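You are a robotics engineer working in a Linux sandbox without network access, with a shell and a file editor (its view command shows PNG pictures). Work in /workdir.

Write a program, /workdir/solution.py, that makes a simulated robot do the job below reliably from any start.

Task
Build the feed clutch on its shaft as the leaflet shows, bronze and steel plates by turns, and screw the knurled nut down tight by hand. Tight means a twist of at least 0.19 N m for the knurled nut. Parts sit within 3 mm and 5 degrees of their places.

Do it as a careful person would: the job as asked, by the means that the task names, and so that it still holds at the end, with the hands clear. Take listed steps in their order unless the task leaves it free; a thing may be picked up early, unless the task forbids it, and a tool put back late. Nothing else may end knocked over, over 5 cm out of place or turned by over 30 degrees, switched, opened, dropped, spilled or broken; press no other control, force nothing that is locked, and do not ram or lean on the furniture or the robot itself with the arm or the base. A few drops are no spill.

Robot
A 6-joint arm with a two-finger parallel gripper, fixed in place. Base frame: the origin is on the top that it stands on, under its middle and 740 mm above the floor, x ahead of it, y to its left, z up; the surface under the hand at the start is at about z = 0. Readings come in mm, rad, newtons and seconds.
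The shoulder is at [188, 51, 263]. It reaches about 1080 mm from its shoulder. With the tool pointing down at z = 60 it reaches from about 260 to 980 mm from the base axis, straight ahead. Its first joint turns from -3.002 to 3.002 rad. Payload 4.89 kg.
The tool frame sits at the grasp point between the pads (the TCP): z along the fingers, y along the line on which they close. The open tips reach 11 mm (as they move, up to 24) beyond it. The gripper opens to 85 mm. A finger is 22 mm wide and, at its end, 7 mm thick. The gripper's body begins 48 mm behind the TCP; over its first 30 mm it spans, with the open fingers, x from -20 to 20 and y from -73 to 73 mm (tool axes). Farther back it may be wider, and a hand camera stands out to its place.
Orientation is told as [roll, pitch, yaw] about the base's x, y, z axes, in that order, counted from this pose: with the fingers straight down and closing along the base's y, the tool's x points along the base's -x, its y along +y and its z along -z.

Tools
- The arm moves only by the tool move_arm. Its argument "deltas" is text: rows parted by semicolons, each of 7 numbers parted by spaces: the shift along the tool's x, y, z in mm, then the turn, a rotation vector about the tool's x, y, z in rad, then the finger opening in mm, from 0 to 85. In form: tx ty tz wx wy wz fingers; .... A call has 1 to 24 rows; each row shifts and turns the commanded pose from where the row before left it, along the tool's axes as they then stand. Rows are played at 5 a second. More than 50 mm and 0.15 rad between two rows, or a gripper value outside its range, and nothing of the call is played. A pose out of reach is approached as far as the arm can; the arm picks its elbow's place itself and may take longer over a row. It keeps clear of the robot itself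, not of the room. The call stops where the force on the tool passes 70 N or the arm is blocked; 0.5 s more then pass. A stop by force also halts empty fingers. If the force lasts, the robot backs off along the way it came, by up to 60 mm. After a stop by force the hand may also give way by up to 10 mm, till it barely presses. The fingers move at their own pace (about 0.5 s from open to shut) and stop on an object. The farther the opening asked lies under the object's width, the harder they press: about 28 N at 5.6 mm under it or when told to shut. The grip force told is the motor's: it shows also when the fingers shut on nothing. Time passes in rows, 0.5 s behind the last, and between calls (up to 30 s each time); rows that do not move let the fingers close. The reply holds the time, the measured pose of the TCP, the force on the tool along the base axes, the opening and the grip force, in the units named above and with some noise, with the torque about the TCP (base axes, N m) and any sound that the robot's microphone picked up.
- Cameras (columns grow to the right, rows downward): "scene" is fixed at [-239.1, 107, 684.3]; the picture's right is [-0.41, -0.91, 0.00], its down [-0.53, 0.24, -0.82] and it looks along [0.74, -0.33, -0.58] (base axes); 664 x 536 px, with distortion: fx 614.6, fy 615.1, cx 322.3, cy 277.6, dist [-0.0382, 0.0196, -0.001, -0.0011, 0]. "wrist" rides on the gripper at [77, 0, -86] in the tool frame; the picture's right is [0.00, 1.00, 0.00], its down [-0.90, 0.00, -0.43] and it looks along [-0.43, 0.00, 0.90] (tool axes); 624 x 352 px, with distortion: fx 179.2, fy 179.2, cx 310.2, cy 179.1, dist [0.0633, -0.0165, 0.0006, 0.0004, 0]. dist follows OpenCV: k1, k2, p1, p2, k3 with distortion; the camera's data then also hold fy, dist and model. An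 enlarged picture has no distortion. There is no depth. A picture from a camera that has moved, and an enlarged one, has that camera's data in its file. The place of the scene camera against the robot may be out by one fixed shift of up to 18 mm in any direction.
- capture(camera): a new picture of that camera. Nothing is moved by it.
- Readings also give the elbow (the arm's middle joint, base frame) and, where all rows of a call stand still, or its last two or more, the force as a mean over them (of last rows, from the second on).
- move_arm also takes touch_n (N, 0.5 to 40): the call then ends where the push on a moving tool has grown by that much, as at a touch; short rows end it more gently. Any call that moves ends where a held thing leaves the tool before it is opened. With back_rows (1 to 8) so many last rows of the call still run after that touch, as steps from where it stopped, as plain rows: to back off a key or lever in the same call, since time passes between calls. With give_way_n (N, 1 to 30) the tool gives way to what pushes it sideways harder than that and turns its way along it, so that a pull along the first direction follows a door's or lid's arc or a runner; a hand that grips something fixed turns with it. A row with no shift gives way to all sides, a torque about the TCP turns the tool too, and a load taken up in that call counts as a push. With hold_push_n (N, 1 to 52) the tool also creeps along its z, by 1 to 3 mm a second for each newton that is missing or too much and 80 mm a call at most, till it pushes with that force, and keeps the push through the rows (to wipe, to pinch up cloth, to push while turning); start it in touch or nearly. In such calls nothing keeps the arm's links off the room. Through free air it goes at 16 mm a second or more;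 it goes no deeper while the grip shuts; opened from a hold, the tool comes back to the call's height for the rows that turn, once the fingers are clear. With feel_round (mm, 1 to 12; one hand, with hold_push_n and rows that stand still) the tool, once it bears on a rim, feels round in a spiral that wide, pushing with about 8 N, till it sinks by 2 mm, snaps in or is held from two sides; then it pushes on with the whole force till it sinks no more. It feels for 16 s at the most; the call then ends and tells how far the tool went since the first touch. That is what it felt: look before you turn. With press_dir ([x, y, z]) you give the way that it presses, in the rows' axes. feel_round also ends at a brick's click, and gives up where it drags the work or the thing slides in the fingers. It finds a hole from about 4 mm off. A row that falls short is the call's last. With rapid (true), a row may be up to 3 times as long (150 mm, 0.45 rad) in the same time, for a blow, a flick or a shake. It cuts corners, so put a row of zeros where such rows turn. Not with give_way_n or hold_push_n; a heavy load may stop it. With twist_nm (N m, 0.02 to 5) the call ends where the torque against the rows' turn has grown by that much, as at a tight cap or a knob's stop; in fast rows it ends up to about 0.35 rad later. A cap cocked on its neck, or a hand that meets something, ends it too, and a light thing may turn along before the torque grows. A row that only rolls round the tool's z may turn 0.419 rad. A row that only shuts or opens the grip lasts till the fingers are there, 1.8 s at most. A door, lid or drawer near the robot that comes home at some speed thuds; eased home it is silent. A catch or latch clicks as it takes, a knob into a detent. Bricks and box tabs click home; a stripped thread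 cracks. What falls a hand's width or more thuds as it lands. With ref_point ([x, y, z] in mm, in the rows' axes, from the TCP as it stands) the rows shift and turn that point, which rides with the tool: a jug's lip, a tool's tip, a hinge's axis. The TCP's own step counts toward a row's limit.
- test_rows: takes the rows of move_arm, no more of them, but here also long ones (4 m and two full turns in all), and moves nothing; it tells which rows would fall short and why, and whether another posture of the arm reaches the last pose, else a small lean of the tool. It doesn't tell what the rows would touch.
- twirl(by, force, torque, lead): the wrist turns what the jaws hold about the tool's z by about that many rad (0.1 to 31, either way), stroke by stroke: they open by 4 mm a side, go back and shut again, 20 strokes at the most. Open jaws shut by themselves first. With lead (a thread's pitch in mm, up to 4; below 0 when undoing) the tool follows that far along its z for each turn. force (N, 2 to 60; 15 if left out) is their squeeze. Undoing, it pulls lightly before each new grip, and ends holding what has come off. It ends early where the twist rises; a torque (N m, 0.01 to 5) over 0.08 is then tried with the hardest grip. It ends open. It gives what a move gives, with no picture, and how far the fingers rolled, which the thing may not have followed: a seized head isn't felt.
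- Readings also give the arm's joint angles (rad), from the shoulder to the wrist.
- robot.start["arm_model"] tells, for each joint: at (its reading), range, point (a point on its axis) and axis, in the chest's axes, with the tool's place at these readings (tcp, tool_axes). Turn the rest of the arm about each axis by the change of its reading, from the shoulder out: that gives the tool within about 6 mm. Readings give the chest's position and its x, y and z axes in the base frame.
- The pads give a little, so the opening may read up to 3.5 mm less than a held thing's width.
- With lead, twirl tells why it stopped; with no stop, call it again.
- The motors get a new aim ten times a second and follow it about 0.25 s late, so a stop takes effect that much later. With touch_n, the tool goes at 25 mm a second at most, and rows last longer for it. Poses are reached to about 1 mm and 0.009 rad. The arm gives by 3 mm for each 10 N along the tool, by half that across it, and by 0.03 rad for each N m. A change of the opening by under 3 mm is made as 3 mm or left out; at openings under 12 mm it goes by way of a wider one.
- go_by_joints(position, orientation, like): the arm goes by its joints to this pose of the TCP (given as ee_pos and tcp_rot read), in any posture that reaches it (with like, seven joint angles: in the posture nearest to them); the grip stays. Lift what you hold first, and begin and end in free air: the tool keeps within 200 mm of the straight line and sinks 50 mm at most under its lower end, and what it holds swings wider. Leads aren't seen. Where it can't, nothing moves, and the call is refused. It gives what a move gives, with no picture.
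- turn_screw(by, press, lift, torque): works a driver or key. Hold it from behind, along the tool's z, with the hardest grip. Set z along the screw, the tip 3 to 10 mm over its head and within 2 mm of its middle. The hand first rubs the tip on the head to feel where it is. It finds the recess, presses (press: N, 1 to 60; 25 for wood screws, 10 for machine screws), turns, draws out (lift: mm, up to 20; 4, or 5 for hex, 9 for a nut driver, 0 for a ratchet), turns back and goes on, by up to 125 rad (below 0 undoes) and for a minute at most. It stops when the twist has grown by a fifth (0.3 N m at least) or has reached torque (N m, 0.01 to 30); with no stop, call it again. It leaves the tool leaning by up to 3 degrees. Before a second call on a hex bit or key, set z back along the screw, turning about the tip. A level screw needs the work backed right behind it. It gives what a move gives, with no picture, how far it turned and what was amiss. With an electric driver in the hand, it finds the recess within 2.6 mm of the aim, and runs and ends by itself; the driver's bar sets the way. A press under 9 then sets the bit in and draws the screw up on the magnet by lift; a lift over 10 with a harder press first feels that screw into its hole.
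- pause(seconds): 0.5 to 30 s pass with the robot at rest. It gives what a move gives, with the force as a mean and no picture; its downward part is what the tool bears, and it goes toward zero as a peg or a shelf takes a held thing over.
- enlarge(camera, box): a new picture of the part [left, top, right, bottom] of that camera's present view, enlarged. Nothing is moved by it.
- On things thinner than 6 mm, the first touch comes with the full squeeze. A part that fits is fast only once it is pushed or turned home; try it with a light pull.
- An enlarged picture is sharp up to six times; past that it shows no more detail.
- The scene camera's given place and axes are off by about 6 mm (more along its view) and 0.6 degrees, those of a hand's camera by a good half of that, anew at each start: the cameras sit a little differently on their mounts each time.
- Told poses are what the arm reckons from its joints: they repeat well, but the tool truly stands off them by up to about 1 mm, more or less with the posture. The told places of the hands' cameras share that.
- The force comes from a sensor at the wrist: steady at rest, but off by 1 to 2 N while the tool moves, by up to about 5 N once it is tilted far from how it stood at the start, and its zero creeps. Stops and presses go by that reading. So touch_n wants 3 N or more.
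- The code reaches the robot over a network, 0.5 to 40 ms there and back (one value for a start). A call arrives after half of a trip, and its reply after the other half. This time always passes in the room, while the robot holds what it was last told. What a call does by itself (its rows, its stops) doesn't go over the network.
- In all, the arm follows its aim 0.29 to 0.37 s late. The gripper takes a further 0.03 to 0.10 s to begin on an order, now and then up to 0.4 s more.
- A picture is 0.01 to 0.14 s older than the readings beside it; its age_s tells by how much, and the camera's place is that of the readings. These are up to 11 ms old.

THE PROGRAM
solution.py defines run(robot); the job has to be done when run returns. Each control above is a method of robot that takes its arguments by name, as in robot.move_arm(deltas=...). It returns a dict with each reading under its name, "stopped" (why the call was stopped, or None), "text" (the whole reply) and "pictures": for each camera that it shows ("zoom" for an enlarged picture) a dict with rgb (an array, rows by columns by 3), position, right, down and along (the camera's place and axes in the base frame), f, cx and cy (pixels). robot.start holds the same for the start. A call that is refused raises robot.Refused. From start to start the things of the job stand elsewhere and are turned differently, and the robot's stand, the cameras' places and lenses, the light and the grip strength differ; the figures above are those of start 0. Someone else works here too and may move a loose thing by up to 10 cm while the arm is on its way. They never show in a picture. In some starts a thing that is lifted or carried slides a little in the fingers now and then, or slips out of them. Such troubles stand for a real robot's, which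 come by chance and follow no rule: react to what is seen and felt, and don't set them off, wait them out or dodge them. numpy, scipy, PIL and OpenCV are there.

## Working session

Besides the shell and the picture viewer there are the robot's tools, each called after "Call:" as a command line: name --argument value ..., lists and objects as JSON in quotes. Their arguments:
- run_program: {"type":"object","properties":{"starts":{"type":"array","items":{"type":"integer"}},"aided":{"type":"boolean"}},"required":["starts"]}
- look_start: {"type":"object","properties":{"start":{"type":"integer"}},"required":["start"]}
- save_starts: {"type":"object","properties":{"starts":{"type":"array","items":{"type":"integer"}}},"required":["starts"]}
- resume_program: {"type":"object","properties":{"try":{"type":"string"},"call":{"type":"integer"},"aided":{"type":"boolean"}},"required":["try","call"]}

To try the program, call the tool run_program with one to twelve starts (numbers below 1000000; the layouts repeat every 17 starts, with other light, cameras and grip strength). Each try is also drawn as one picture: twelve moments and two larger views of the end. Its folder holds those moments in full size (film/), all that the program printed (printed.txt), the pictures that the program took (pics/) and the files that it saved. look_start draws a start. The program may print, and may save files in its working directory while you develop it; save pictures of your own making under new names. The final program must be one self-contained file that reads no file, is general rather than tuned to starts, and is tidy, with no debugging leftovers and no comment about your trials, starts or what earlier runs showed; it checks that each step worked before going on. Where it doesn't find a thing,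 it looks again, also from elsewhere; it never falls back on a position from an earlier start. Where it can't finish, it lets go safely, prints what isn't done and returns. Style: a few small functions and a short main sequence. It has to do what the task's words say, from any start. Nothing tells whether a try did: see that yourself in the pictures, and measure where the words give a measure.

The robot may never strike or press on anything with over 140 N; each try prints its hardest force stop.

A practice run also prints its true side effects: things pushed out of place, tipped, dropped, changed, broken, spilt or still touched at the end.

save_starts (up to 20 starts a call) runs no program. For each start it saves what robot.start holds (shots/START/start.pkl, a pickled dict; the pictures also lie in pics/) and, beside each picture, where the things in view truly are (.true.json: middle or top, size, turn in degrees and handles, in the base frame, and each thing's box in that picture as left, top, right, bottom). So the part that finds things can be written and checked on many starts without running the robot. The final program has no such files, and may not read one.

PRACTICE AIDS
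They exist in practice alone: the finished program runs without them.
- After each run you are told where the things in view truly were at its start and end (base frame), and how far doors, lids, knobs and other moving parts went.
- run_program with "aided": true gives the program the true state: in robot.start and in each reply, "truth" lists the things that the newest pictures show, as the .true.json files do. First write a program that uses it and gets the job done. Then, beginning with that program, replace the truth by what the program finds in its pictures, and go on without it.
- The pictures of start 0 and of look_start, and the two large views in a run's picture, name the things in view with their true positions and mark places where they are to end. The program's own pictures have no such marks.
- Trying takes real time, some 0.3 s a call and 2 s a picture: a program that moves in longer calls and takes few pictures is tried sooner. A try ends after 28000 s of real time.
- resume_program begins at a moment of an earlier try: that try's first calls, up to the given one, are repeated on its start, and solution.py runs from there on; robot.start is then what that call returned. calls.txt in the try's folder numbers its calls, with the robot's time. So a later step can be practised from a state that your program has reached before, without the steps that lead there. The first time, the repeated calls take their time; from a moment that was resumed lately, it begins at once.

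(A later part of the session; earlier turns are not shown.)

```bash
cd /workdir && cat src/a_geometry.py src/b_shapes.py src/c_vision.py
```

```text
"""Builds the feed clutch on its shaft and screws the knurled nut down tight.

Every part is found with the wrist camera by fitting its edges, measured again
in the fingers, threaded on the shaft under a force limit and checked on its
seat. Lengths are in mm, angles in rad, poses are 4x4 matrices in the base frame.
"""
from collections import Counter
from dataclasses import dataclass
from itertools import product

import cv2
import numpy as np
from numpy.linalg import inv, norm
from scipy.optimize import least_squares
from scipy.spatial.transform import Rotation

cv2.setNumThreads(1)

DEG = np.pi / 180
UP = np.array([0.0, 0.0, 1.0])


class Setback(Exception):
    """A step did not work and may be tried again."""


# ------------------------------------------------------------------ geometry

def pose(place=(0, 0, 0), turn=(0, 0, 0)):
    matrix = np.eye(4)
    matrix[:3, :3] = cv2.Rodrigues(np.array(turn, float))[0]
    matrix[:3, 3] = place
    return matrix


def spin(angle):
    return pose(turn=(0, 0, angle))


def raised(frame, height):
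    return pose((0, 0, height)) @ frame


def carry(frame, points):
    return np.asarray(points) @ frame[:3, :3].T + frame[:3, 3]


def turn_of(frame):
    return Rotation.from_matrix(frame[:3, :3]).as_rotvec()


def tilt_of(frame):
    return np.arccos(np.clip(frame[2, 2], -1, 1))


def yaw_of(frame):
    return np.arctan2(frame[1, 0] - frame[0, 1], frame[0, 0] + frame[1, 1])


def upright(frame):
    return pose(frame[:3, 3], (0, 0, yaw_of(frame)))


def nudged(frame, change):
    """The frame shifted, and turned about its own origin, in the outer axes."""
    return pose(frame[:3, 3] + change[:3], change[3:]) @ pose(-frame[:3, 3]) @ frame


def offset(frame, origin):
    """The shift and the turn by which the origin has to be nudged to become the frame."""
    return np.r_[frame[:3, 3] - origin[:3, 3], turn_of(frame @ inv(origin))]


def at_height(frames, z):
    frames = frames.copy()
    frames[..., 2, 3] = z
    return frames


def unit(vectors):
    return vectors / np.maximum(norm(vectors, axis=-1, keepdims=True), 1e-9)


def apart(a, b):
    """The level distance between two points."""
    return norm((a - b)[..., :2], axis=-1)


def heading(angle):
    return np.array([np.cos(angle), np.sin(angle), 0.0])


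# -------------------------------------------------------------------- shapes

def arc(radius, start, end):
    angles = np.linspace(start, end, int(abs(end - start) / (6 * DEG)) + 2)
    return radius * np.stack([np.cos(angles), np.sin(angles)], 1)


def circle(radius):
    return arc(radius, 0, 2 * np.pi)[:-1]


def rotated(outline, angle):
    return outline @ spin(angle)[:2, :2].T


def toothed(radius, tip, width, count):
    half, pitch = np.arcsin(width / 2 / radius), 2 * np.pi / count
    piece = np.vstack([[(tip, -width / 2), (tip, width / 2)], arc(radius, half, pitch - half)])
    return np.vstack([rotated(piece, i * pitch) for i in range(count)])


def flatted(radius, across):
    half = np.arccos(across / 2 / radius)
    return np.vstack([arc(radius, half, np.pi - half), arc(radius, np.pi + half, 2 * np.pi - half)])


def sector(inner, outer, start, end):
    return np.vstack([arc(outer, start, end), arc(inner, end, start)])


def oblong(length, width, corner):
    middles = [(1, 1), (-1, 1), (-1, -1), (1, -1)] * np.array([length / 2 - corner, width / 2 - corner])
    return np.vstack([m + arc(corner, i * np.pi / 2, (i + 1) * np.pi / 2)[::3] for i, m in enumerate(middles)])


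class Shape:
    """A solid made of upright prisms, each given as (foot, top, outline[, hole]).

    Rounded or bevelled ends are left off, by the same height at the foot and at the top. Without
    `creases` only edges that hide something show; a `dark` one shows only against its background.
    """

    CELL = 0.5

    def __init__(self, *prisms, creases=True, dark=False):
        self.creases, self.dark = creases, dark
        self.height = max(prism[1] for prism in prisms) + min(prism[0] for prism in prisms)
        self.radius = max(norm(prism[2], axis=1).max() for prism in prisms)
        self.corner = np.array([-self.radius, -self.radius, 0.0]) - 2 * self.CELL
        side = int(2 * self.radius / self.CELL) + 5
        self.solid = np.zeros((side, side, int(self.height / self.CELL) + 5), bool)
        self.walls = []
        for foot, top, outline, *hole in prisms:
            face = np.zeros((side, side), np.uint8)
            loops = [((loop - self.corner[:2]) / self.CELL)[:, ::-1] for loop in (outline, *hole)]
            cv2.fillPoly(face, [np.int32(loop * 16) for loop in loops], 1, shift=4)
            core = cv2.erode(face, np.ones((3, 3))) > 0
            self.solid[core, int(foot / self.CELL) + 3:int(top / self.CELL) + 2] = True
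            self.walls += [(foot, top, *self._spread(loop)) for loop in (outline, *(h[::-1] for h in hole))]
        self.rims = np.vstack([np.c_[xy, np.full(len(xy), z)] for *heights, xy, _ in self.walls for z in heights])
        cells = np.argwhere(self.solid)
        self.body = self.corner + self.CELL * cells[::len(cells) // 300]
        self.ends = [(self._wall_ends(xy, normal, top + 1), self._wall_ends(xy, normal, foot - 1))
                     for foot, top, xy, normal in self.walls]

    @staticmethod
    def _spread(loop):
        """Evenly spaced points round a loop, and the outward normal at each."""
        closed = np.vstack([loop, loop[:1]])
        sides = np.diff(closed, axis=0)
        run = np.r_[0, np.cumsum(norm(sides, axis=1))]
        count = int(np.clip(run[-1] / 1.3, 30, 140))
        at = (np.arange(count) + 0.5) * run[-1] / count
        points = np.stack([np.interp(at, run, closed[:, i]) for i in (0, 1)], 1)
        return points, unit(sides[np.searchsorted(run, at) - 1]) @ [[0, -1], [1, 0]]

    def _wall_ends(self, xy, normal, z):
        """Where a wall does not simply go on as the wall of the prism at height z."""
        within, beyond = (self.contains(np.c_[xy + d * normal, np.full(len(xy), z)]) for d in (-1.3, 0.6))
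        return ~within | beyond

    def contains(self, points):
        cells = np.clip((points - self.corner) / self.CELL + 0.5, 0, np.array(self.solid.shape) - 1).astype(int)
        return self.solid[cells[..., 0], cells[..., 1], cells[..., 2]]

    def edges(self, eye):
        """Points on the edges that face an eye in the shape's frame, and their directions."""
        points, along = [], []
        for (foot, top, xy, normal), ends in zip(self.walls, self.ends):
            facing = ((eye[:2] - xy) * normal).sum(1) > 0
            tangent = np.c_[-normal[:, 1], normal[:, 0], np.zeros(len(xy))]
            for z, open_face, real in zip((top, foot), (eye[2] > top, eye[2] < foot), ends):
                shown = real & ((facing | open_face) if self.creases else (facing != open_face))
                points.append(np.c_[xy[shown], np.full(shown.sum(), z)])
                along.append(tangent[shown])
            flanks = np.where(facing[:, None], xy, np.roll(xy, 1, 0))[facing != np.roll(facing, 1)]
            for flank, z in product(flanks, np.arange(foot + 2, top - 1, 2.0)):
                points.append([[*flank, z]])
                along.append([UP])
        return np.vstack(points), np.vstack(along)


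SHAFT_SEAT, THREAD_TOP, SHAFT_TOP = 34.0, 130.5, 134.0
DOUBLE_D = flatted(8.3, 13.7)
RING = Shape((0.6, 3.4, circle(16.92), circle(8.25)), creases=False)
DRUM_WALL = [(10, 43.5, sector(26.7, 30.9, 20.2 * DEG, 69.8 * DEG)), (43.5, 47, sector(28.1, 30.9, 25 * DEG, 65 * DEG))]
DRUM = Shape((0, 10, circle(28), circle(8.3)),
             *[(foot, top, rotated(wall, i * np.pi / 2)) for i in range(4) for foot, top, wall in DRUM_WALL], dark=True)
HUB = Shape((0, 4, circle(25), DOUBLE_D), (4, 37.5, toothed(12, 15, 5, 6), DOUBLE_D), (37.5, 42, circle(12), DOUBLE_D))
BRONZE = Shape((0.35, 3.15, toothed(25.8, 30.5, 15.2, 4), circle(16)))
STEEL = Shape((0.35, 2.45, circle(25), toothed(12.5, 15.7, 6.3, 6)))
PRESSURE = Shape((0, 10.1, circle(24.6), circle(12.5)), (10.1, 13, circle(22), circle(8.3)))
SPRING = Shape((2.2, 20.8, circle(15.8), circle(9.4)), creases=False)
COLLAR = Shape((0.65, 4.35, circle(16.92), circle(6.2)), creases=False)
NUT = Shape((1.1, 12.9, circle(18.05), circle(6.3)), creases=False)
STAND = Shape((0, 12, oblong(120, 84, 6)), (12, 26, circle(22)), (26, 29, circle(10)), (29, 32, circle(12)),
              *[(12, 13.5, circle(7.2) + xy) for xy in product((-48, 48), (-30, 30))],
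              (32, 112, flatted(8, 13)), (112, THREAD_TOP, circle(5.6)), (THREAD_TOP, SHAFT_TOP, circle(4.9)))
BOARD = Shape((0, 14, oblong(280, 260, 6)))


def shades(rgb):
    """Lightness, red over green and green over blue, all as logarithms."""
    red, green, blue = np.moveaxis(np.log(rgb + 8), -1, 0)
    return np.stack([(red + green + blue) / 3, red - green, green - blue], -1)


def likeness(colours, tint, spread):
    return np.exp(-(((colours[..., 1:] - tint) / spread) ** 2).sum(-1)).astype(np.float32)


@dataclass(eq=False)
class Kind:
    """What is known of one kind of part beforehand."""
    name: str
    shape: Shape
    rise: float                      # how much higher the next part sits
    width: float                     # between the fingers
    grips: tuple                     # (height of the grip on the part, length of finger beyond it), best first
    lean: float = 1.0                # degrees that the hand may lean while it sets the part on the shaft
    ways: list = range(0, 360, 15)   # directions in which the fingers may close on it
    folds: int = 0                   # it looks the same so many times in a turn; 0 if round
    reversible: bool = True          # it may go on either way up
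    tint: tuple = (0.03, 0.03)       # red over green and green over blue, against the grey bench
    light: tuple = (-0.3, 9)         # range of its lightness, likewise
    plain: float = 0.4               # how plainly it shows on what it lies on, at the least

    def suits(self, colours, shadow=0.0, sheen=0.0):
        """How well these shades agree with the kind's own, from 0 to 1."""
        lit = (colours[..., 0] > self.light[0] - shadow) & (colours[..., 0] < self.light[1] + sheen)
        return lit * likeness(colours, self.tint, 0.14 + 0.2 * self.tint[1] ** 2)


ON_DRUM_WALLS = [wall + aside for wall in range(45, 360, 90) for aside in (0, -13, 13)]
THRUST_RING = Kind("thrust ring", RING, 4, 34, ((2, 4), (2, 1.4)), 40, tint=(0.23, 0.73), light=(-0.7, 9))
CLUTCH_DRUM = Kind("clutch drum", DRUM, 10, 61, ((36, 10), (40, 7), (30, 3)), 40, ON_DRUM_WALLS, 4, False,
                   light=(-9, -0.35))
SPLINED_HUB = Kind("splined hub", HUB, 4, 30, ((31, 6), (22, 4)), 40, range(0, 360, 30), 2, False,
                   tint=(0.07, 0.09), light=(-0.3, -0.05), plain=0.22)
BRONZE_PLATE = Kind("bronze plate", BRONZE, 3.5, 61, ((1.75, 3.75), (1.75, 1.2)), 25, range(0, 360, 90), 4,
                    tint=(0.44, 0.67), light=(-0.7, 9), plain=0.28)
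STEEL_PLATE = Kind("steel plate", STEEL, 2.8, 50, ((1.4, 3.2), (1.4, 2.0), (1.4, 0.9)), folds=6, plain=0.3)
PRESSURE_PLATE = Kind("pressure plate", PRESSURE, 13, 49, ((7, 3), (0, 4.5)), reversible=False,
                      light=(-9, -0.2), plain=0.45)
CLUTCH_SPRING = Kind("clutch spring", SPRING, 23, 31, ((13, 8), (16, 6), (19, 4)), 40,
                     tint=(0.23, 1.12), light=(-1.2, 9), plain=0.25)
SPRING_COLLAR = Kind("spring collar", COLLAR, 5, 34, ((2.5, 2.5), (2.5, 1.8)), plain=0.45)
KNURLED_NUT = Kind("knurled nut", NUT, 14, 35, ((7, 4.5), (10, 3.5), (11.5, 2)), light=(-9, -0.2))
PLATES = (BRONZE_PLATE, STEEL_PLATE)
ORDER = [THRUST_RING, CLUTCH_DRUM, SPLINED_HUB, *[BRONZE_PLATE, STEEL_PLATE] * 4, BRONZE_PLATE,
         PRESSURE_PLATE, CLUTCH_SPRING, SPRING_COLLAR, KNURLED_NUT]


@dataclass(eq=False)
class Part:
    kind: Kind
    frame: np.ndarray

    @property
    def middle(self):
        return carry(self.frame, UP * self.kind.shape.height / 2)

    def block(self, margin=3.0):
        return post(self.frame, self.kind.shape.radius, self.kind.shape.height, margin)

    def hides(self, points):
        return self.kind.shape.contains(carry(inv(self.frame), points))
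# -------------------------------------------------------------------- vision

CAMERA = pose((77, 0, -86), (0, -25.5 * DEG, 0)) @ spin(np.pi / 2)
SIGHT_STEPS = np.r_[0.9:8:0.9, 8:60:2.0, 60:130:5.0, 130:180:8.0]


class View:
    """An undistorted picture. `blockers` tell which points lie in things that may hide others."""

    def __init__(self, picture, mount_error=np.eye(4), blockers=()):
        axes = np.stack([picture["right"], picture["down"], picture["along"]], 1)
        self.told = pose(picture["position"], Rotation.from_matrix(axes).as_rotvec())
        self.camera = self.told @ mount_error
        self.focal, self.centre = picture["f"], np.array([picture["cx"], picture["cy"]])
        self.rgb = np.float32(picture["rgb"])
        self.size = np.array(self.rgb.shape[1::-1])
        self.blockers = list(blockers)
        smooth = np.log(cv2.GaussianBlur(self.rgb, (0, 0), 1.1) + 16)
        self.slopes = [cv2.Sobel(smooth, -1, *order, scale=1 / 8) for order in ((1, 0), (0, 1))]
        self.faint = max(0.02, 4 * np.median(norm(self.slopes[0], axis=2)))
        for slope in self.slopes:
            slope[:4] = slope[-4:] = slope[:, :4] = slope[:, -4:] = 0
        self.directional = None

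    @property
    def eye(self):
        return self.camera[:3, 3]

    def project(self, points, camera=None):
        local = carry(inv(self.camera if camera is None else camera), points)
        return self.centre + self.focal * local[..., :2] / np.maximum(local[..., 2:], 10)

    def pixels_per_mm(self, point):
        return self.focal / max(carry(inv(self.camera), point)[2], 50)

    @staticmethod
    def sample(image, pixels):
        return cv2.remap(image, np.float32(pixels), None, cv2.INTER_LINEAR)

    def shows(self, points, *blockers):
        """Which of the points have nothing in front of them."""
        rays = points[:, None] + SIGHT_STEPS[:, None] * unit(self.eye - points)[:, None]
        return ~np.any([blocker(rays).any(1) for blocker in (*self.blockers, *blockers)], 0)

    def shade_of(self, shape, frame):
        """The middling shade of the picture where the shape shows."""
        points = carry(frame, shape.body)
        shown = self.shows(points)
        return np.median(shades(self.sample(self.rgb, self.project(points[shown | ~shown.any()])[None])[0]), 0)

    def outline(self, shape, frame):
        """The shape's visible edge points, their pixels and their normals in the picture."""
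        eye = carry(inv(frame), self.eye)
        points, along = shape.edges(eye)
        pixels = self.project(carry(frame, points))
        step = self.project(carry(frame, points + along)) - pixels
        keep = self.shows(carry(frame, points), lambda rays: shape.contains(carry(inv(frame), rays)))
        if shape.dark:
            keep &= ~shape.contains(points[:, None] - SIGHT_STEPS[:, None] * unit(eye - points)[:, None]).any(1)
        keep &= norm(step, axis=1) > 0.25 * self.pixels_per_mm(frame[:3, 3])
        return points[keep], pixels[keep], unit(step[keep]) @ [[0, -1], [1, 0]]

    def contrast(self, slope_x, slope_y, normal_x, normal_y):
        across = norm(slope_x * normal_x + slope_y * normal_y, axis=-1)
        return np.maximum(across - norm(slope_x * normal_y - slope_y * normal_x, axis=-1), 0)

    def match(self, shape, frame, reach):
        """For each edge point the nearest clear edge within `reach` mm: point, pixel, normal, weight."""
        points, pixels, normals = self.outline(shape, frame)
        if len(points) < 10:
            return points, pixels, normals, np.zeros(len(points))
        span = max(2.0, reach * self.pixels_per_mm(frame[:3, 3]))
        offsets = np.linspace(-span, span, 2 * int(2 * span) + 1)
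        line = pixels[:, None] + offsets[:, None] * normals[:, None]
        power = self.contrast(*(self.sample(s, line) for s in self.slopes), *normals.T[:, :, None, None])
        before, middle, after = power[:, :-2], power[:, 1:-1], power[:, 2:]
        weight = (middle > before) * (middle >= after) * middle ** 2 / (middle ** 2 + self.faint ** 2)
        best = np.arange(len(points)), (weight * np.sqrt(middle) * np.exp(-(offsets[1:-1] / span) ** 2)).argmax(1)
        vertex = (after - before)[best] / np.maximum(2 * (2 * middle - before - after)[best], 1e-9)
        shift = offsets[1:-1][best[1]] + np.clip(vertex, -1, 1) * (offsets[1] - offsets[0])
        return points, pixels + shift[:, None] * normals, normals, weight[best]

    def slide(self, shape, frame, reach):
        """Shifts the shape across the picture to where its edges fit best: (score, frame)."""
        if self.directional is None:
            powers = [self.contrast(*self.slopes, *np.float32(heading(i * np.pi / 8)[:2])) for i in range(8)]
            powers = [cv2.dilate(p ** 2 / (p ** 2 + np.float32(self.faint) ** 2), np.ones((3, 3))) for p in powers]
            self.directional = np.stack([cv2.GaussianBlur(p, (0, 0), 1.6) for p in powers])
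        _, pixels, normals = self.outline(shape, frame)
        if len(pixels) < 20:
            return 0.0, frame
        every = len(pixels) // 130 + 1
        bins = np.int32(np.round(np.arctan2(normals[::every, 1], normals[::every, 0]) * 8 / np.pi)) % 8
        scale = self.pixels_per_mm(frame[:3, 3])
        steps = np.arange(-int(reach * scale / 3), int(reach * scale / 3) + 1) * 3
        columns, rows = (np.clip(np.int32(np.round(pixels[::every, i]))[:, None] + steps, 0, self.size[i] - 1)
                         for i in (0, 1))
        scores = self.directional[bins[:, None, None], rows[:, :, None], columns[:, None, :]].mean(0)
        row, column = np.unravel_index(scores.argmax(), scores.shape)
        target = self.project(frame[:3, 3]) + (steps[column], steps[row])
        ray = self.camera[:3, :3] @ np.r_[(target - self.centre) / self.focal, 1]
        moved = frame.copy()
        moved[:3, 3] = self.eye + ray * (frame[2, 3] - self.eye[2]) / ray[2]
        return scores.max(), moved

    def misfit(self, matches, frame, camera=None):
        """Distances in pixels between the projected edge points and the edges matched to them."""
        points, pixels, normals, _ = matches
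        return ((self.project(carry(frame, points), camera) - pixels) * normals).sum(1)


def share_that_fits(fits, normals):
    """The share of edge points that fit, counted down where these all run the same way."""
    return 2 * np.sqrt(abs(np.linalg.det(normals.T * fits @ normals))) / max(len(fits), 20)


def refine(shape, frame, views, slack, reaches=(2.0, 1.2, 0.7, 0.5)):
    """Fits the shape's pose to the edges in the views: (score in the view that fits worst, frame).

    `slack` holds how far each of the three shifts and turns is expected to be off.
    The further views may be shifted a little against the first, as the arm errs.
    """
    slack = np.r_[slack, [0.6] * 3 * (len(views) > 1)]
    change, probes = np.zeros(len(slack)), np.diag(np.repeat((0.01, 0.0005, 0.01), 3)[:len(slack)])

    def frames(trial):
        first = nudged(frame, trial[:6])
        return [first] + [pose(trial[6:]) @ first for _ in views[1:]]

    def misses(trial):
        return np.concatenate([v.misfit(m, f) / s for v, m, f, s in zip(views, matches, frames(trial), scales)])

    scales = [view.pixels_per_mm(frame[:3, 3]) for view in views]
    for reach in reaches:
        matches = [view.match(shape, seen, reach) for view, seen in zip(views, frames(change))]
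        weight = np.concatenate([m[3] for m in matches])
        if len(weight) < 20:
            return 0.0, frame
        miss = misses(change)
        slope = np.stack([(misses(change + probe) - miss) / probe.sum() for probe in probes], 1)
        step = 0 * change
        for _ in range(6):
            trust = weight / (1 + ((miss + slope @ step) / (0.35 * reach)) ** 2) ** 2 / reach ** 2
            step = -np.linalg.solve(slope.T * trust @ slope + np.diag(slack ** -2),
                                    slope.T * trust @ miss + change / slack ** 2)
        change = change + step
    fits = np.split(weight * np.exp(-((miss + slope @ step) / 0.5) ** 2), np.cumsum([len(m[3]) for m in matches]))
    return min(share_that_fits(fit, m[2]) for fit, m in zip(fits, matches)), frames(change)[0]


def search(shape, guesses, view, reach, slack, keep=4):
    """The best fit that can be reached from any of the guessed poses."""
    slid = sorted((view.slide(shape, guess, reach) for guess in guesses), key=lambda fit: -fit[0])
    return max((refine(shape, frame, [view], slack) for _, frame in slid[:keep]), key=lambda fit: fit[0])


def fit_part(kind, guesses, view, reach, slack):
    """Fits a part to the view from guessed poses, turning it, and rocking it while that helps: (score, frame)."""
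    shape = kind.shape
    score, frame = search(shape, guesses, view, reach, slack, keep=5)
    if kind.folds and score > 0.15:
        turns = np.arange(0, 2 * np.pi / kind.folds, 10 * DEG)
        score, frame = search(shape, [frame @ spin(turn) for turn in turns], view, 3, slack, keep=3)
    rocks = [pose(turn=tilt * DEG * heading(way * DEG)) for tilt in (6, 13) for way in range(0, 360, 45)]
    while slack[3] > 0.1 and 0.15 < score < 0.5:
        other, rocked = search(shape, [frame @ rock for rock in rocks], view, 8, slack)
        if other < score + 0.01:
            break
        score, frame = other, rocked
    return score, frame


def fit_in_views(kind, guesses, views, slack):
    """Fits a part to each view by itself, then to all at once from where the lines of sight cross."""
    fits = [fit_part(kind, guesses, view, 20, slack) for view in views]
    if len(views) == 1:
        return fits[0]
    parts = [Part(kind, frame) for _, frame in fits]
    rays = [unit(part.middle - view.eye) for part, view in zip(parts, views)]
    across = [1.001 * np.eye(3) - np.outer(ray, ray) for ray in rays]
    middle = np.linalg.solve(sum(across), sum(matrix @ part.middle for matrix, part in zip(across, parts)))
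    starts = [pose(middle - Part(kind, frame).middle) @ frame for frame in (*(fit[1] for fit in fits), *guesses)]
    others = sorted(starts[2:], key=lambda start: -sum(view.slide(kind.shape, start, 1)[0] for view in views))
    return max((refine(kind.shape, start, views, slack) for start in (fits[0][1], *starts[:2], *others[:3])),
               key=lambda fit: fit[0])
```

```bash
cd /workdir && cat src/d_arm.py src/e_plan.py
```

```text
# ------------------------------------------------------ the arm and its room

AXIS = np.array([60.0, 0.0, 0.0])
MAST = np.array([-55.0, -165.0, 0.0])
SHOULDER_Z, UPPER_ARM, FOREARM = 263.0, 425.0, 392.0
WRIST_ASIDE, WRIST_LINK, TOOL_LENGTH = 134.0, 100.0, 242.0
TOOL_DOWN = pose(turn=(0, np.pi, 0))
CHANCE = np.random.default_rng(0)


def tip_reach(opening):
    """How far the fingertips stand beyond the TCP."""
    return np.interp(opening, (0, 20, 35, 50, 60, 70, 85), (23.9, 24.2, 23.1, 20.9, 18.9, 16.4, 11.1))


def hand_balls(opening):
    """Balls (x, y, z, radius in the tool frame) that fill out fingers, gripper, camera and flange."""
    pad, tip = opening / 2, tip_reach(opening)
    half = [(x, pad + 3.5, tip - 3.5, 3.5) for x in (-8, 0, 8)]
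    half += [(x, pad + 6, tip - back, 6) for x in (-5.5, 5.5) for back in (12, 22, 32)]
    half += [(x, pad + out, tip - 50, 12) for x in (-7, 7) for out in (8, 21)]
    half += [(0, 0.6 * pad + 34, -62, 17), (0, 48, -84, 18), (0, 20, -70, 21), (0, 22, -110, 18),
             (-47, 12, -90, 16), (-47, 12, -108, 16), (82, 9, -92, 19)]
    middle = [(x, 0, -59, 11) for x in (-9, 0, 9)] + [(-21, 0, -110, 18), (21, 0, -110, 18), (52, 0, -110, 10)]
    middle += [(0, 0, z, 45) for z in (-140, -175, -210, -245, -265)]
    return np.vstack([half, np.multiply(half, (1, -1, 1, 1)), middle])


def in_fingers(tool, opening):
    """A test for points that lie in the fingers or in the gripper's body."""
    def test(points):
        x, y, z = np.moveaxis(np.abs(carry(inv(tool), points) - (0, 0, tip_reach(opening) - 200)), -1, 0)
        fingers = (y > opening / 2 - 1) & (y < opening / 2 + 16) & (x < 12.5) & (z < 201)
        return fingers | (y < 75) & (x < 21) & (z < 162) & ((y > opening / 2 - 8) | (z < 135))
    return test


def bearing_of(place):
    return np.arctan2(place[1] - AXIS[1], place[0] - AXIS[0])


def wrist_axes(places, z_axes):
    """For tool places and directions: the wrist's middle, and the arm's forward, side and wrist-link axes."""
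    wrist = places - TOOL_LENGTH * z_axes
    x, y, _ = (wrist - AXIS).T
    bearing = np.arctan2(y, x) - np.arcsin(np.minimum(WRIST_ASIDE / np.hypot(x, y), 1))
    forward = np.stack([np.cos(bearing), np.sin(bearing), 0 * bearing], 1)
    side = np.cross(UP, forward)
    return wrist, forward, side, unit(np.cross(z_axes, side))


def roll_of(tools):
    """The angle of the last joint at these tool poses."""
    link = wrist_axes(tools[:, :3, 3], tools[:, :3, 2])[3]
    x_axes = tools[:, :3, 0]
    return np.arctan2((x_axes * np.cross(link, tools[:, :3, 2])).sum(1), -(x_axes * link).sum(1))


def tools_at(places, z_axes, rolls):
    link = wrist_axes(places, z_axes)[3]
    x_axes = np.sin(rolls)[:, None] * np.cross(link, z_axes) - np.cos(rolls)[:, None] * link
    tools = np.tile(np.eye(4), (len(places), 1, 1))
    tools[:, :3] = np.stack([x_axes, np.cross(z_axes, x_axes), z_axes, places], 2)
    return tools


def posture(tools):
    """For tool poses: how far within reach each is, and balls that fill out wrist and forearm."""
    wrist, forward, side, link = wrist_axes(tools[:, :3, 3], tools[:, :3, 2])
    knee = wrist - WRIST_LINK * link
    out, up = ((knee - AXIS) * forward).sum(1), knee[:, 2] - SHOULDER_Z
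    span = np.hypot(out, up)
    bend = np.clip((span ** 2 + UPPER_ARM ** 2 - FOREARM ** 2) / (2 * span * UPPER_ARM), -1, 1)
    lift = np.arctan2(up, out) + np.arccos(bend)
    elbow = AXIS + SHOULDER_Z * UP + UPPER_ARM * (np.cos(lift)[:, None] * forward + np.sin(lift)[:, None] * UP)
    end = knee - WRIST_ASIDE * side
    centres = [wrist - d * link for d in (50, 100, 125)] + [knee - d * side for d in (50, 90, 134, 160)]
    centres += [end + share * (elbow - end) for share in (0.12, 0.25, 0.4, 0.55, 0.7, 0.85, 1)]
    centres = np.stack(centres, 1)
    spare = np.minimum.reduce([UPPER_ARM + FOREARM - 4 - span, span - 155, out - 110,
                               apart(centres, MAST).min(1) - 92, 200 * (3.0 - np.abs(roll_of(tools))),
                               200 * (0.85 - np.abs((side * tools[:, :3, 2]).sum(1)))])
    return spare, np.concatenate([centres, np.full(centres.shape[:2] + (1,), 46.0)], 2)


@dataclass
class Block:
    """An obstacle: a box about its frame's origin, its upright corners rounded by `rounding`."""
    frame: np.ndarray
    half: tuple
    rounding: float = 0.0
    margin: float = 0.0

    def distance(self, points, level=False):
        """How far the points lie outside it, or with `level` outside its ground plan."""
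        def outside(a, b):
            return np.hypot(np.maximum(a, 0), np.maximum(b, 0)) + np.minimum(np.maximum(a, b), 0)

        x, y, z = np.moveaxis(np.abs(carry(inv(self.frame), points)) - self.half, -1, 0)
        beside = outside(x, y) - self.rounding
        return (beside if level else outside(beside, z)) - self.margin

    def contains(self, points):
        return self.distance(points) < -self.margin


def post(frame, radius, height, margin=0.0):
    return Block(frame @ pose((0, 0, height / 2)), (0, 0, height / 2), radius, margin)


TABLE = Block(pose((0, 0, -500)), (3000, 3000, 500))
ROBOT_FOOT = [Block(pose((-50, -52, 83.7)), (202, 164.5, 17), margin=3), post(pose(AXIS), 80, 330)]


def clearance(tools, balls, blocks):
    """For each tool pose the least gap between the blocks and the arm with these balls on its tool."""
    spare, arm = posture(tools)
    centres = np.einsum("nij,kj->nki", tools[:, :3, :3], balls[:, :3]) + tools[:, None, :3, 3]
    centres = np.concatenate([centres, arm[..., :3]], 1)
    radii = np.r_[balls[:, 3], arm[0, :, 3]]
    gaps = np.min([(block.distance(centres) - radii).min(1) for block in blocks], 0)
    return np.where(spare < 0, spare - 100, gaps)


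def straight(start, goal, step=45.0):
    """Poses along a straight line, the goal included."""
    change = offset(goal, start)
    count = int(max(norm(change[:3]) / step, norm(change[3:]) / 0.14)) + 1
    return [nudged(start, change * (i + 1) / count) for i in range(count)]


def swing(start, goal):
    """Poses along a curve round the robot that keeps the last joint within its range."""
    ends = np.stack([start, goal])
    x, y, z = (ends[:, :3, 3] - AXIS).T
    states = np.c_[np.hypot(x, y), np.arctan2(y, x), z, roll_of(ends), ends[:, :3, 2]]
    for count in range(1, 200):
        radius, bearing, z, roll, *z_axes = np.linspace(*states, count + 1).T
        places = AXIS + np.stack([radius * np.cos(bearing), radius * np.sin(bearing), z], 1)
        tools = tools_at(places, unit(np.stack(z_axes, 1)), roll)
        steps = inv(tools[:-1]) @ tools[1:]
        turns = Rotation.from_matrix(steps[:, :3, :3]).magnitude()
        if norm(steps[:, :3, 3], axis=1).max() < 47 and turns.max() < 0.142:
            return list(tools[1:])
    raise Setback("there is no smooth way between two poses")


def looking_down(place, yaw):
    return pose(place, (0, 0, yaw)) @ TOOL_DOWN


def overhead(tool, height, least_radius=0):
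    """The pose above this one, drawn in or out till it is in reach."""
    radius = max(apart(tool[:3, 3], AXIS), least_radius)
    radii = np.maximum(radius + np.array(sorted(range(-300, 200, 15), key=abs)), 180)
    places = AXIS + radii[:, None] * heading(bearing_of(tool[:3, 3])) + max(height, tool[2, 3]) * UP
    tools = tools_at(places, np.tile(tool[:3, 2], (len(places), 1)), np.repeat(roll_of(tool[None]), len(places)))
    return tools[np.argmax(posture(tools)[0] > 3)]


def stepped_out(tool):
    """The pose itself, or a chance one nearby that is higher up and perhaps more upright."""
    size = CHANCE.choice((0, 0, 0, 25, 60, 130))
    place = tool[:3, 3] + size * (heading(CHANCE.uniform(0, 2 * np.pi)) + CHANCE.uniform(0.2, 1.2) * UP)
    z_axis = unit(tool[:3, 2] - CHANCE.choice((0, size / 25)) * UP)
    return tools_at(place[None], z_axis[None], roll_of(tool[None]))[0]


def ways(start, goal):
    """Ways between two poses as (room to be kept, corners): first straight up, across and down, then with detours."""
    plain = list(product((0, 420), (0, 120, 190, 260, 340, 420)))
    for room, (radius, height) in product((22, 8, 1), plain):
        yield room, [start, overhead(start, height, radius), overhead(goal, height, radius), goal]
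    for room in np.repeat((8, 1), 300):
        first, last, (radius, height) = stepped_out(start), stepped_out(goal), CHANCE.choice(plain)
        yield room, [start, first, overhead(first, height, radius), overhead(last, height, radius), last, goal]


class Arm:
    """Moves the tool by poses. `held` is the part in the fingers, with its pose in the tool frame."""

    def __init__(self, robot):
        self.robot, self.lens = robot, robot.start["pictures"]["wrist"]
        self.opening, self.held = 85.0, None
        self.mount_error = np.eye(4)
        self.note(robot.start)
        self.aim = self.goal = self.tool
        self.failures = []

    def note(self, reply):
        self.tool = pose(reply["ee_pos"], Rotation.from_euler("xyz", reply["tcp_rot"]).as_rotvec()) @ TOOL_DOWN
        self.gap, self.twist = reply["finger_gap"], reply["ft_torque"][2]
        self.stopped = reply.get("stopped") or ""

    def carried(self):
        """The held part with its pose in the base frame."""
        return Part(self.held.kind, self.tool @ self.held.frame)

    def play(self, tools, **options):
        """Goes through the poses; tells whether it got to the end without a stop."""
        for first in range(0, len(tools), 24):
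            aims = [self.aim, *tools[first:first + 24]]
            steps = [inv(a) @ b for a, b in zip(aims, aims[1:])]
            rows = [" ".join(f"{v:.5f}" for v in (*step[:3, 3], *turn_of(step), self.opening)) for step in steps]
            self.note(self.robot.move_arm(deltas="; ".join(rows), **options))
            self.aim = aims[-1]
            short = self.stopped or norm((self.tool - self.aim)[:3, 3]) > 6
            if "left the tool" in self.stopped:
                self.gap = self.robot.pause(seconds=1)["finger_gap"]
            self.aim = nudged(self.aim, offset(self.tool, self.aim) * (1 if short else 0.3))
            if self.held and self.gap < self.held.kind.width - 12:
                name, self.held = self.held.kind.name, None
                raise Setback(f"the {name} slipped out of the fingers")
            if short:
                return False
        return True

    def line(self, goal, step=45.0, **options):
        return self.play(straight(self.aim, goal, step), **options)

    def settle(self, goal):
        """Goes to a goal in free air and takes out what is left of the arm's error there."""
        for _ in range(4):
            self.line(goal)
            if apart(self.tool[:3, 3], goal[:3, 3]) < 0.5 and abs((self.tool - goal)[2, 3]) < 1:
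                break
            self.aim = nudged(self.aim, 0.5 * offset(self.tool, self.aim))

    def press(self, force, centre, turn=0.0, shift=np.zeros(3)):
        """Presses down lightly, and meanwhile shifts, or turns about an upright axis as long as that goes easily."""
        shares = np.linspace(0, 1, int(abs(turn) / 0.035 + min(norm(shift) / 0.6, 20)) + 4)[1:]
        options = dict(twist_nm=0.12) if turn else {}
        self.play([pose(centre + share * shift, share * turn * UP) @ pose(-centre) @ self.aim for share in shares],
                  hold_push_n=force, press_dir=(-self.aim[2, :3]).tolist(), **options)
        self.aim = self.tool

    def twirl(self, **options):
        self.note(self.robot.twirl(**options))
        self.aim, self.opening = self.tool, self.gap

    def grip(self, opening):
        self.opening = float(np.clip(opening, 0, 85))
        self.play([self.aim])

    def let_go(self, spare):
        self.held = None
        self.grip(self.gap + spare)

    def balls(self):
        """Balls that fill out the hand and what it holds, in the tool frame."""
        if self.held is None:
            return np.vstack([hand_balls(self.gap), hand_balls(self.opening)])
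        rims = carry(self.held.frame, self.held.kind.shape.rims[::12])
        return np.vstack([hand_balls(self.gap), np.c_[rims, np.ones(len(rims))]])

    def route(self, goal, blocks):
        """Poses that lead to the goal with as much room as can be had, or None."""
        balls = self.balls()
        ends = clearance(np.stack([self.aim, goal]), balls, blocks)
        for room, corners in ways(self.aim, goal):
            legs = [swing(a, b) for a, b in zip(corners, corners[1:]) if not np.allclose(a, b, atol=0.01)]
            tools = [tool for leg in legs for tool in leg + leg[-1:]][:-1] or [goal]
            fine = np.array([t for a, b in zip([self.aim] + tools, tools) for t in straight(a, b, 12)])
            away = [norm(fine[:, :3, 3] - end[:3, 3], axis=1) for end in (self.aim, goal)]
            wanted = np.minimum(*(gap - 2 + 0.1 * distance for gap, distance in zip(ends, away)))
            if (clearance(fine, balls, blocks) > np.minimum(wanted, room)).all():
                return tools
        return None

    def effort(self, tools):
        """How unwelcome poses are: for rolling the wrist, and for being like one at which a step failed."""
        rolls = roll_of(tools)
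        effort = np.abs(rolls - roll_of(self.aim[None])) + np.abs(rolls) + 9 * (np.abs(rolls) > 2.6)
        for failed in self.failures:
            near = norm((tools - failed)[:, :3, 3], axis=1) < 70
            effort += 12 * near * (norm((tools - failed)[:, :3, :3], axis=(1, 2)) < 0.6)
        return effort

    def travel(self, goal, blocks):
        """Goes to the goal round the blocks."""
        self.goal, tools = goal, self.route(goal, blocks)
        if tools is None:
            raise Setback("there is no free way to the next pose")
        if not self.play(tools):
            raise Setback(f"the arm did not get to its next pose ({self.stopped or 'out of reach'})")

    def picture(self, box, blockers=()):
        zoom = self.robot.enlarge(camera="wrist", box=[int(round(v)) for v in box])["pictures"]["zoom"]
        return View(zoom, self.mount_error, [in_fingers(self.tool, self.gap), *blockers])

    def panorama(self):
        """Two pictures that span the camera's view ahead of the fingers."""
        rows, columns = self.lens["rgb"].shape[:2]
        return [self.picture((left * columns, 0, (left + 0.58) * columns, 0.58 * rows)) for left in (0, 0.42)]

    def close_up(self, point, radius, blockers=()):
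        """An enlarged picture of the ball with this radius about the point."""
        size, focal = np.array(self.lens["rgb"].shape[1::-1]), self.lens["f"]
        x, y, z = carry(inv(self.tool @ CAMERA), point)
        half = np.clip(focal * radius * norm((x, y, z)) / z ** 2 / size[1], 1 / 12, 1 / 2) * size
        middle = np.clip((self.lens["cx"] + focal * x / z, self.lens["cy"] + focal * y / z), half, size - half)
        return self.picture(np.r_[middle - half, middle + half], blockers)

# ------------------------------------------------------ the bench from above

WOOD_TINT = np.array([0.21, 0.35])
BLUE_TINT = np.array([-0.61, -0.46])


def bench_grey(colours):
    """The shade of the grey bench among those of a picture."""
    grey = np.abs(colours[..., 1] + colours[..., 2]) < 0.22
    if grey.sum() < 100:
        return np.median(colours.reshape(-1, 3), 0)
    return np.r_[np.percentile(colours[grey, 0], 30), np.median(colours[grey, 1:], 0)]


class Plan:
    """A square grid on a level plane, on which pictures are seen as from straight above."""

    def __init__(self, centre, half, cell, z):
        steps = np.arange(-half, half + cell, cell)
        x, y = np.meshgrid(centre[0] + steps, centre[1] + steps)
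        self.points, self.cell = np.stack([x, y, np.full(x.shape, z)], -1), cell

    def covered(self, view):
        pixels = view.project(self.points)
        return ((pixels > 1) & (pixels < view.size - 2)).all(-1)

    def paint(self, view, hidden=np.False_):
        """The view's shades with the grey bench as zero, and where it has any."""
        pixels, seen = view.project(self.points), self.covered(view) & ~hidden
        colours = shades(view.sample(cv2.GaussianBlur(view.rgb, (0, 0), 0.7), pixels))
        return (colours - bench_grey(colours[seen | ~seen.any()])) * seen[..., None], seen

    def blend(self, views, feature):
        """A feature of the shades, averaged over the views with more weight on the nearer ones."""
        total, weights = 0, 1e-12
        for view in views:
            colours, seen = self.paint(view)
            weight = seen * (500 / norm(self.points - view.eye, axis=-1)) ** 4
            total, weights = total + weight * feature(colours), weights + weight
        return np.float32(total / weights)

    def kernel_axes(self, half, angle=0.0):
        steps = np.arange(-int(half / self.cell), int(half / self.cell) + 1) * self.cell
        return np.moveaxis(rotated(np.stack(np.meshgrid(steps, steps), -1), -angle), -1, 0)

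    @staticmethod
    def stands_out(values, inside, around):
        return cv2.filter2D(values, -1, np.float32(inside / inside.sum() - around / around.sum()))

    def peaks(self, scores, least, apart):
        """The cells with the best scores, best first and some way apart."""
        scores, cells = scores.copy(), []
        while scores.max() > least and len(cells) < 20:
            cells.append(np.unravel_index(scores.argmax(), scores.shape))
            scores[norm(self.points - self.points[cells[-1]], axis=-1) < apart] = least
        return cells

    def oblongs(self, values, length, width, least, within=np.inf, open_back=False):
        """Frames of oblongs in which the values exceed those round them, and their scores."""
        angles = np.arange(0, 360 if open_back else 180, 3) * DEG
        scores = []
        for angle in angles:
            x, y = self.kernel_axes(np.hypot(length, width) / 2 + 35, angle)
            beyond = np.maximum(np.abs(x) - length / 2, np.abs(y) - width / 2)
            around = (beyond > 0) & (beyond < 25) & ((y < 0) | (not open_back))
            scores.append(self.stands_out(values, beyond <= 0, around))
        best, turn = np.max(scores, 0), angles[np.argmax(scores, 0)]
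        best[apart(self.points, self.points.mean((0, 1))) > within] = least
        return [(best[cell], pose((*self.points[cell][:2], 0), (0, 0, turn[cell])))
                for cell in self.peaks(best, least, max(length, width))]


def woody(colours):
    return likeness(colours, WOOD_TINT * 1.15, 0.25)


def stand_guesses(views):
    """Poses of blue plates, those amid wood and away from white paper first."""
    plan = Plan(AXIS, 1100, 6, 12)
    wood = cv2.GaussianBlur(plan.blend(views, woody), (0, 0), 200 / plan.cell)
    paper = cv2.blur(plan.blend(views, lambda colours: colours[..., 0] > 0.4), (25, 25))
    blue = plan.blend(views, lambda colours: likeness(colours, BLUE_TINT, 0.4))
    return [frame for _, frame in plan.oblongs(blue * np.sqrt(wood / wood.max()) * (1 - paper), 120, 84, 0.1)]


def sightings(view, plan, kinds, hidden, strictness):
    """Patches that have the colour and size of a kind of part: (strength, kind, place)."""
    colours, seen = plan.paint(view, hidden)
    ground = cv2.medianBlur(np.uint8(np.clip(colours * 100 + 128, 0, 255)), int(60 / plan.cell) * 2 + 1) / 100 - 1.28
    odd = np.clip(norm((colours - ground) * (1, 2, 2), axis=-1) / 0.3 - 0.3, 0, 1) * seen
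    light = np.float32(colours[..., 0])
    mottled = np.clip(np.abs(light - cv2.GaussianBlur(light, (0, 0), 4 / plan.cell)) / 0.08 - 0.3, 0, 1)
    mottled *= cv2.erode(np.uint8(seen & (np.abs(colours[..., 1] + colours[..., 2]) < 0.3)), np.ones((3, 3)))
    radii = np.hypot(*plan.kernel_axes(45))
    whole = cv2.erode(np.uint8(plan.covered(view)), np.uint8(radii < 25))
    found = []
    for kind in kinds:
        values = np.float32(mottled if kind is SPLINED_HUB else odd * kind.suits(colours))
        beyond = radii - kind.shape.radius
        scores = plan.stands_out(values, beyond < 0, (beyond > 3) & (beyond < 12)) * whole
        found += [(scores[cell], kind, plan.points[cell]) for cell in plan.peaks(scores, strictness * kind.plain, 45)]
    return found
```

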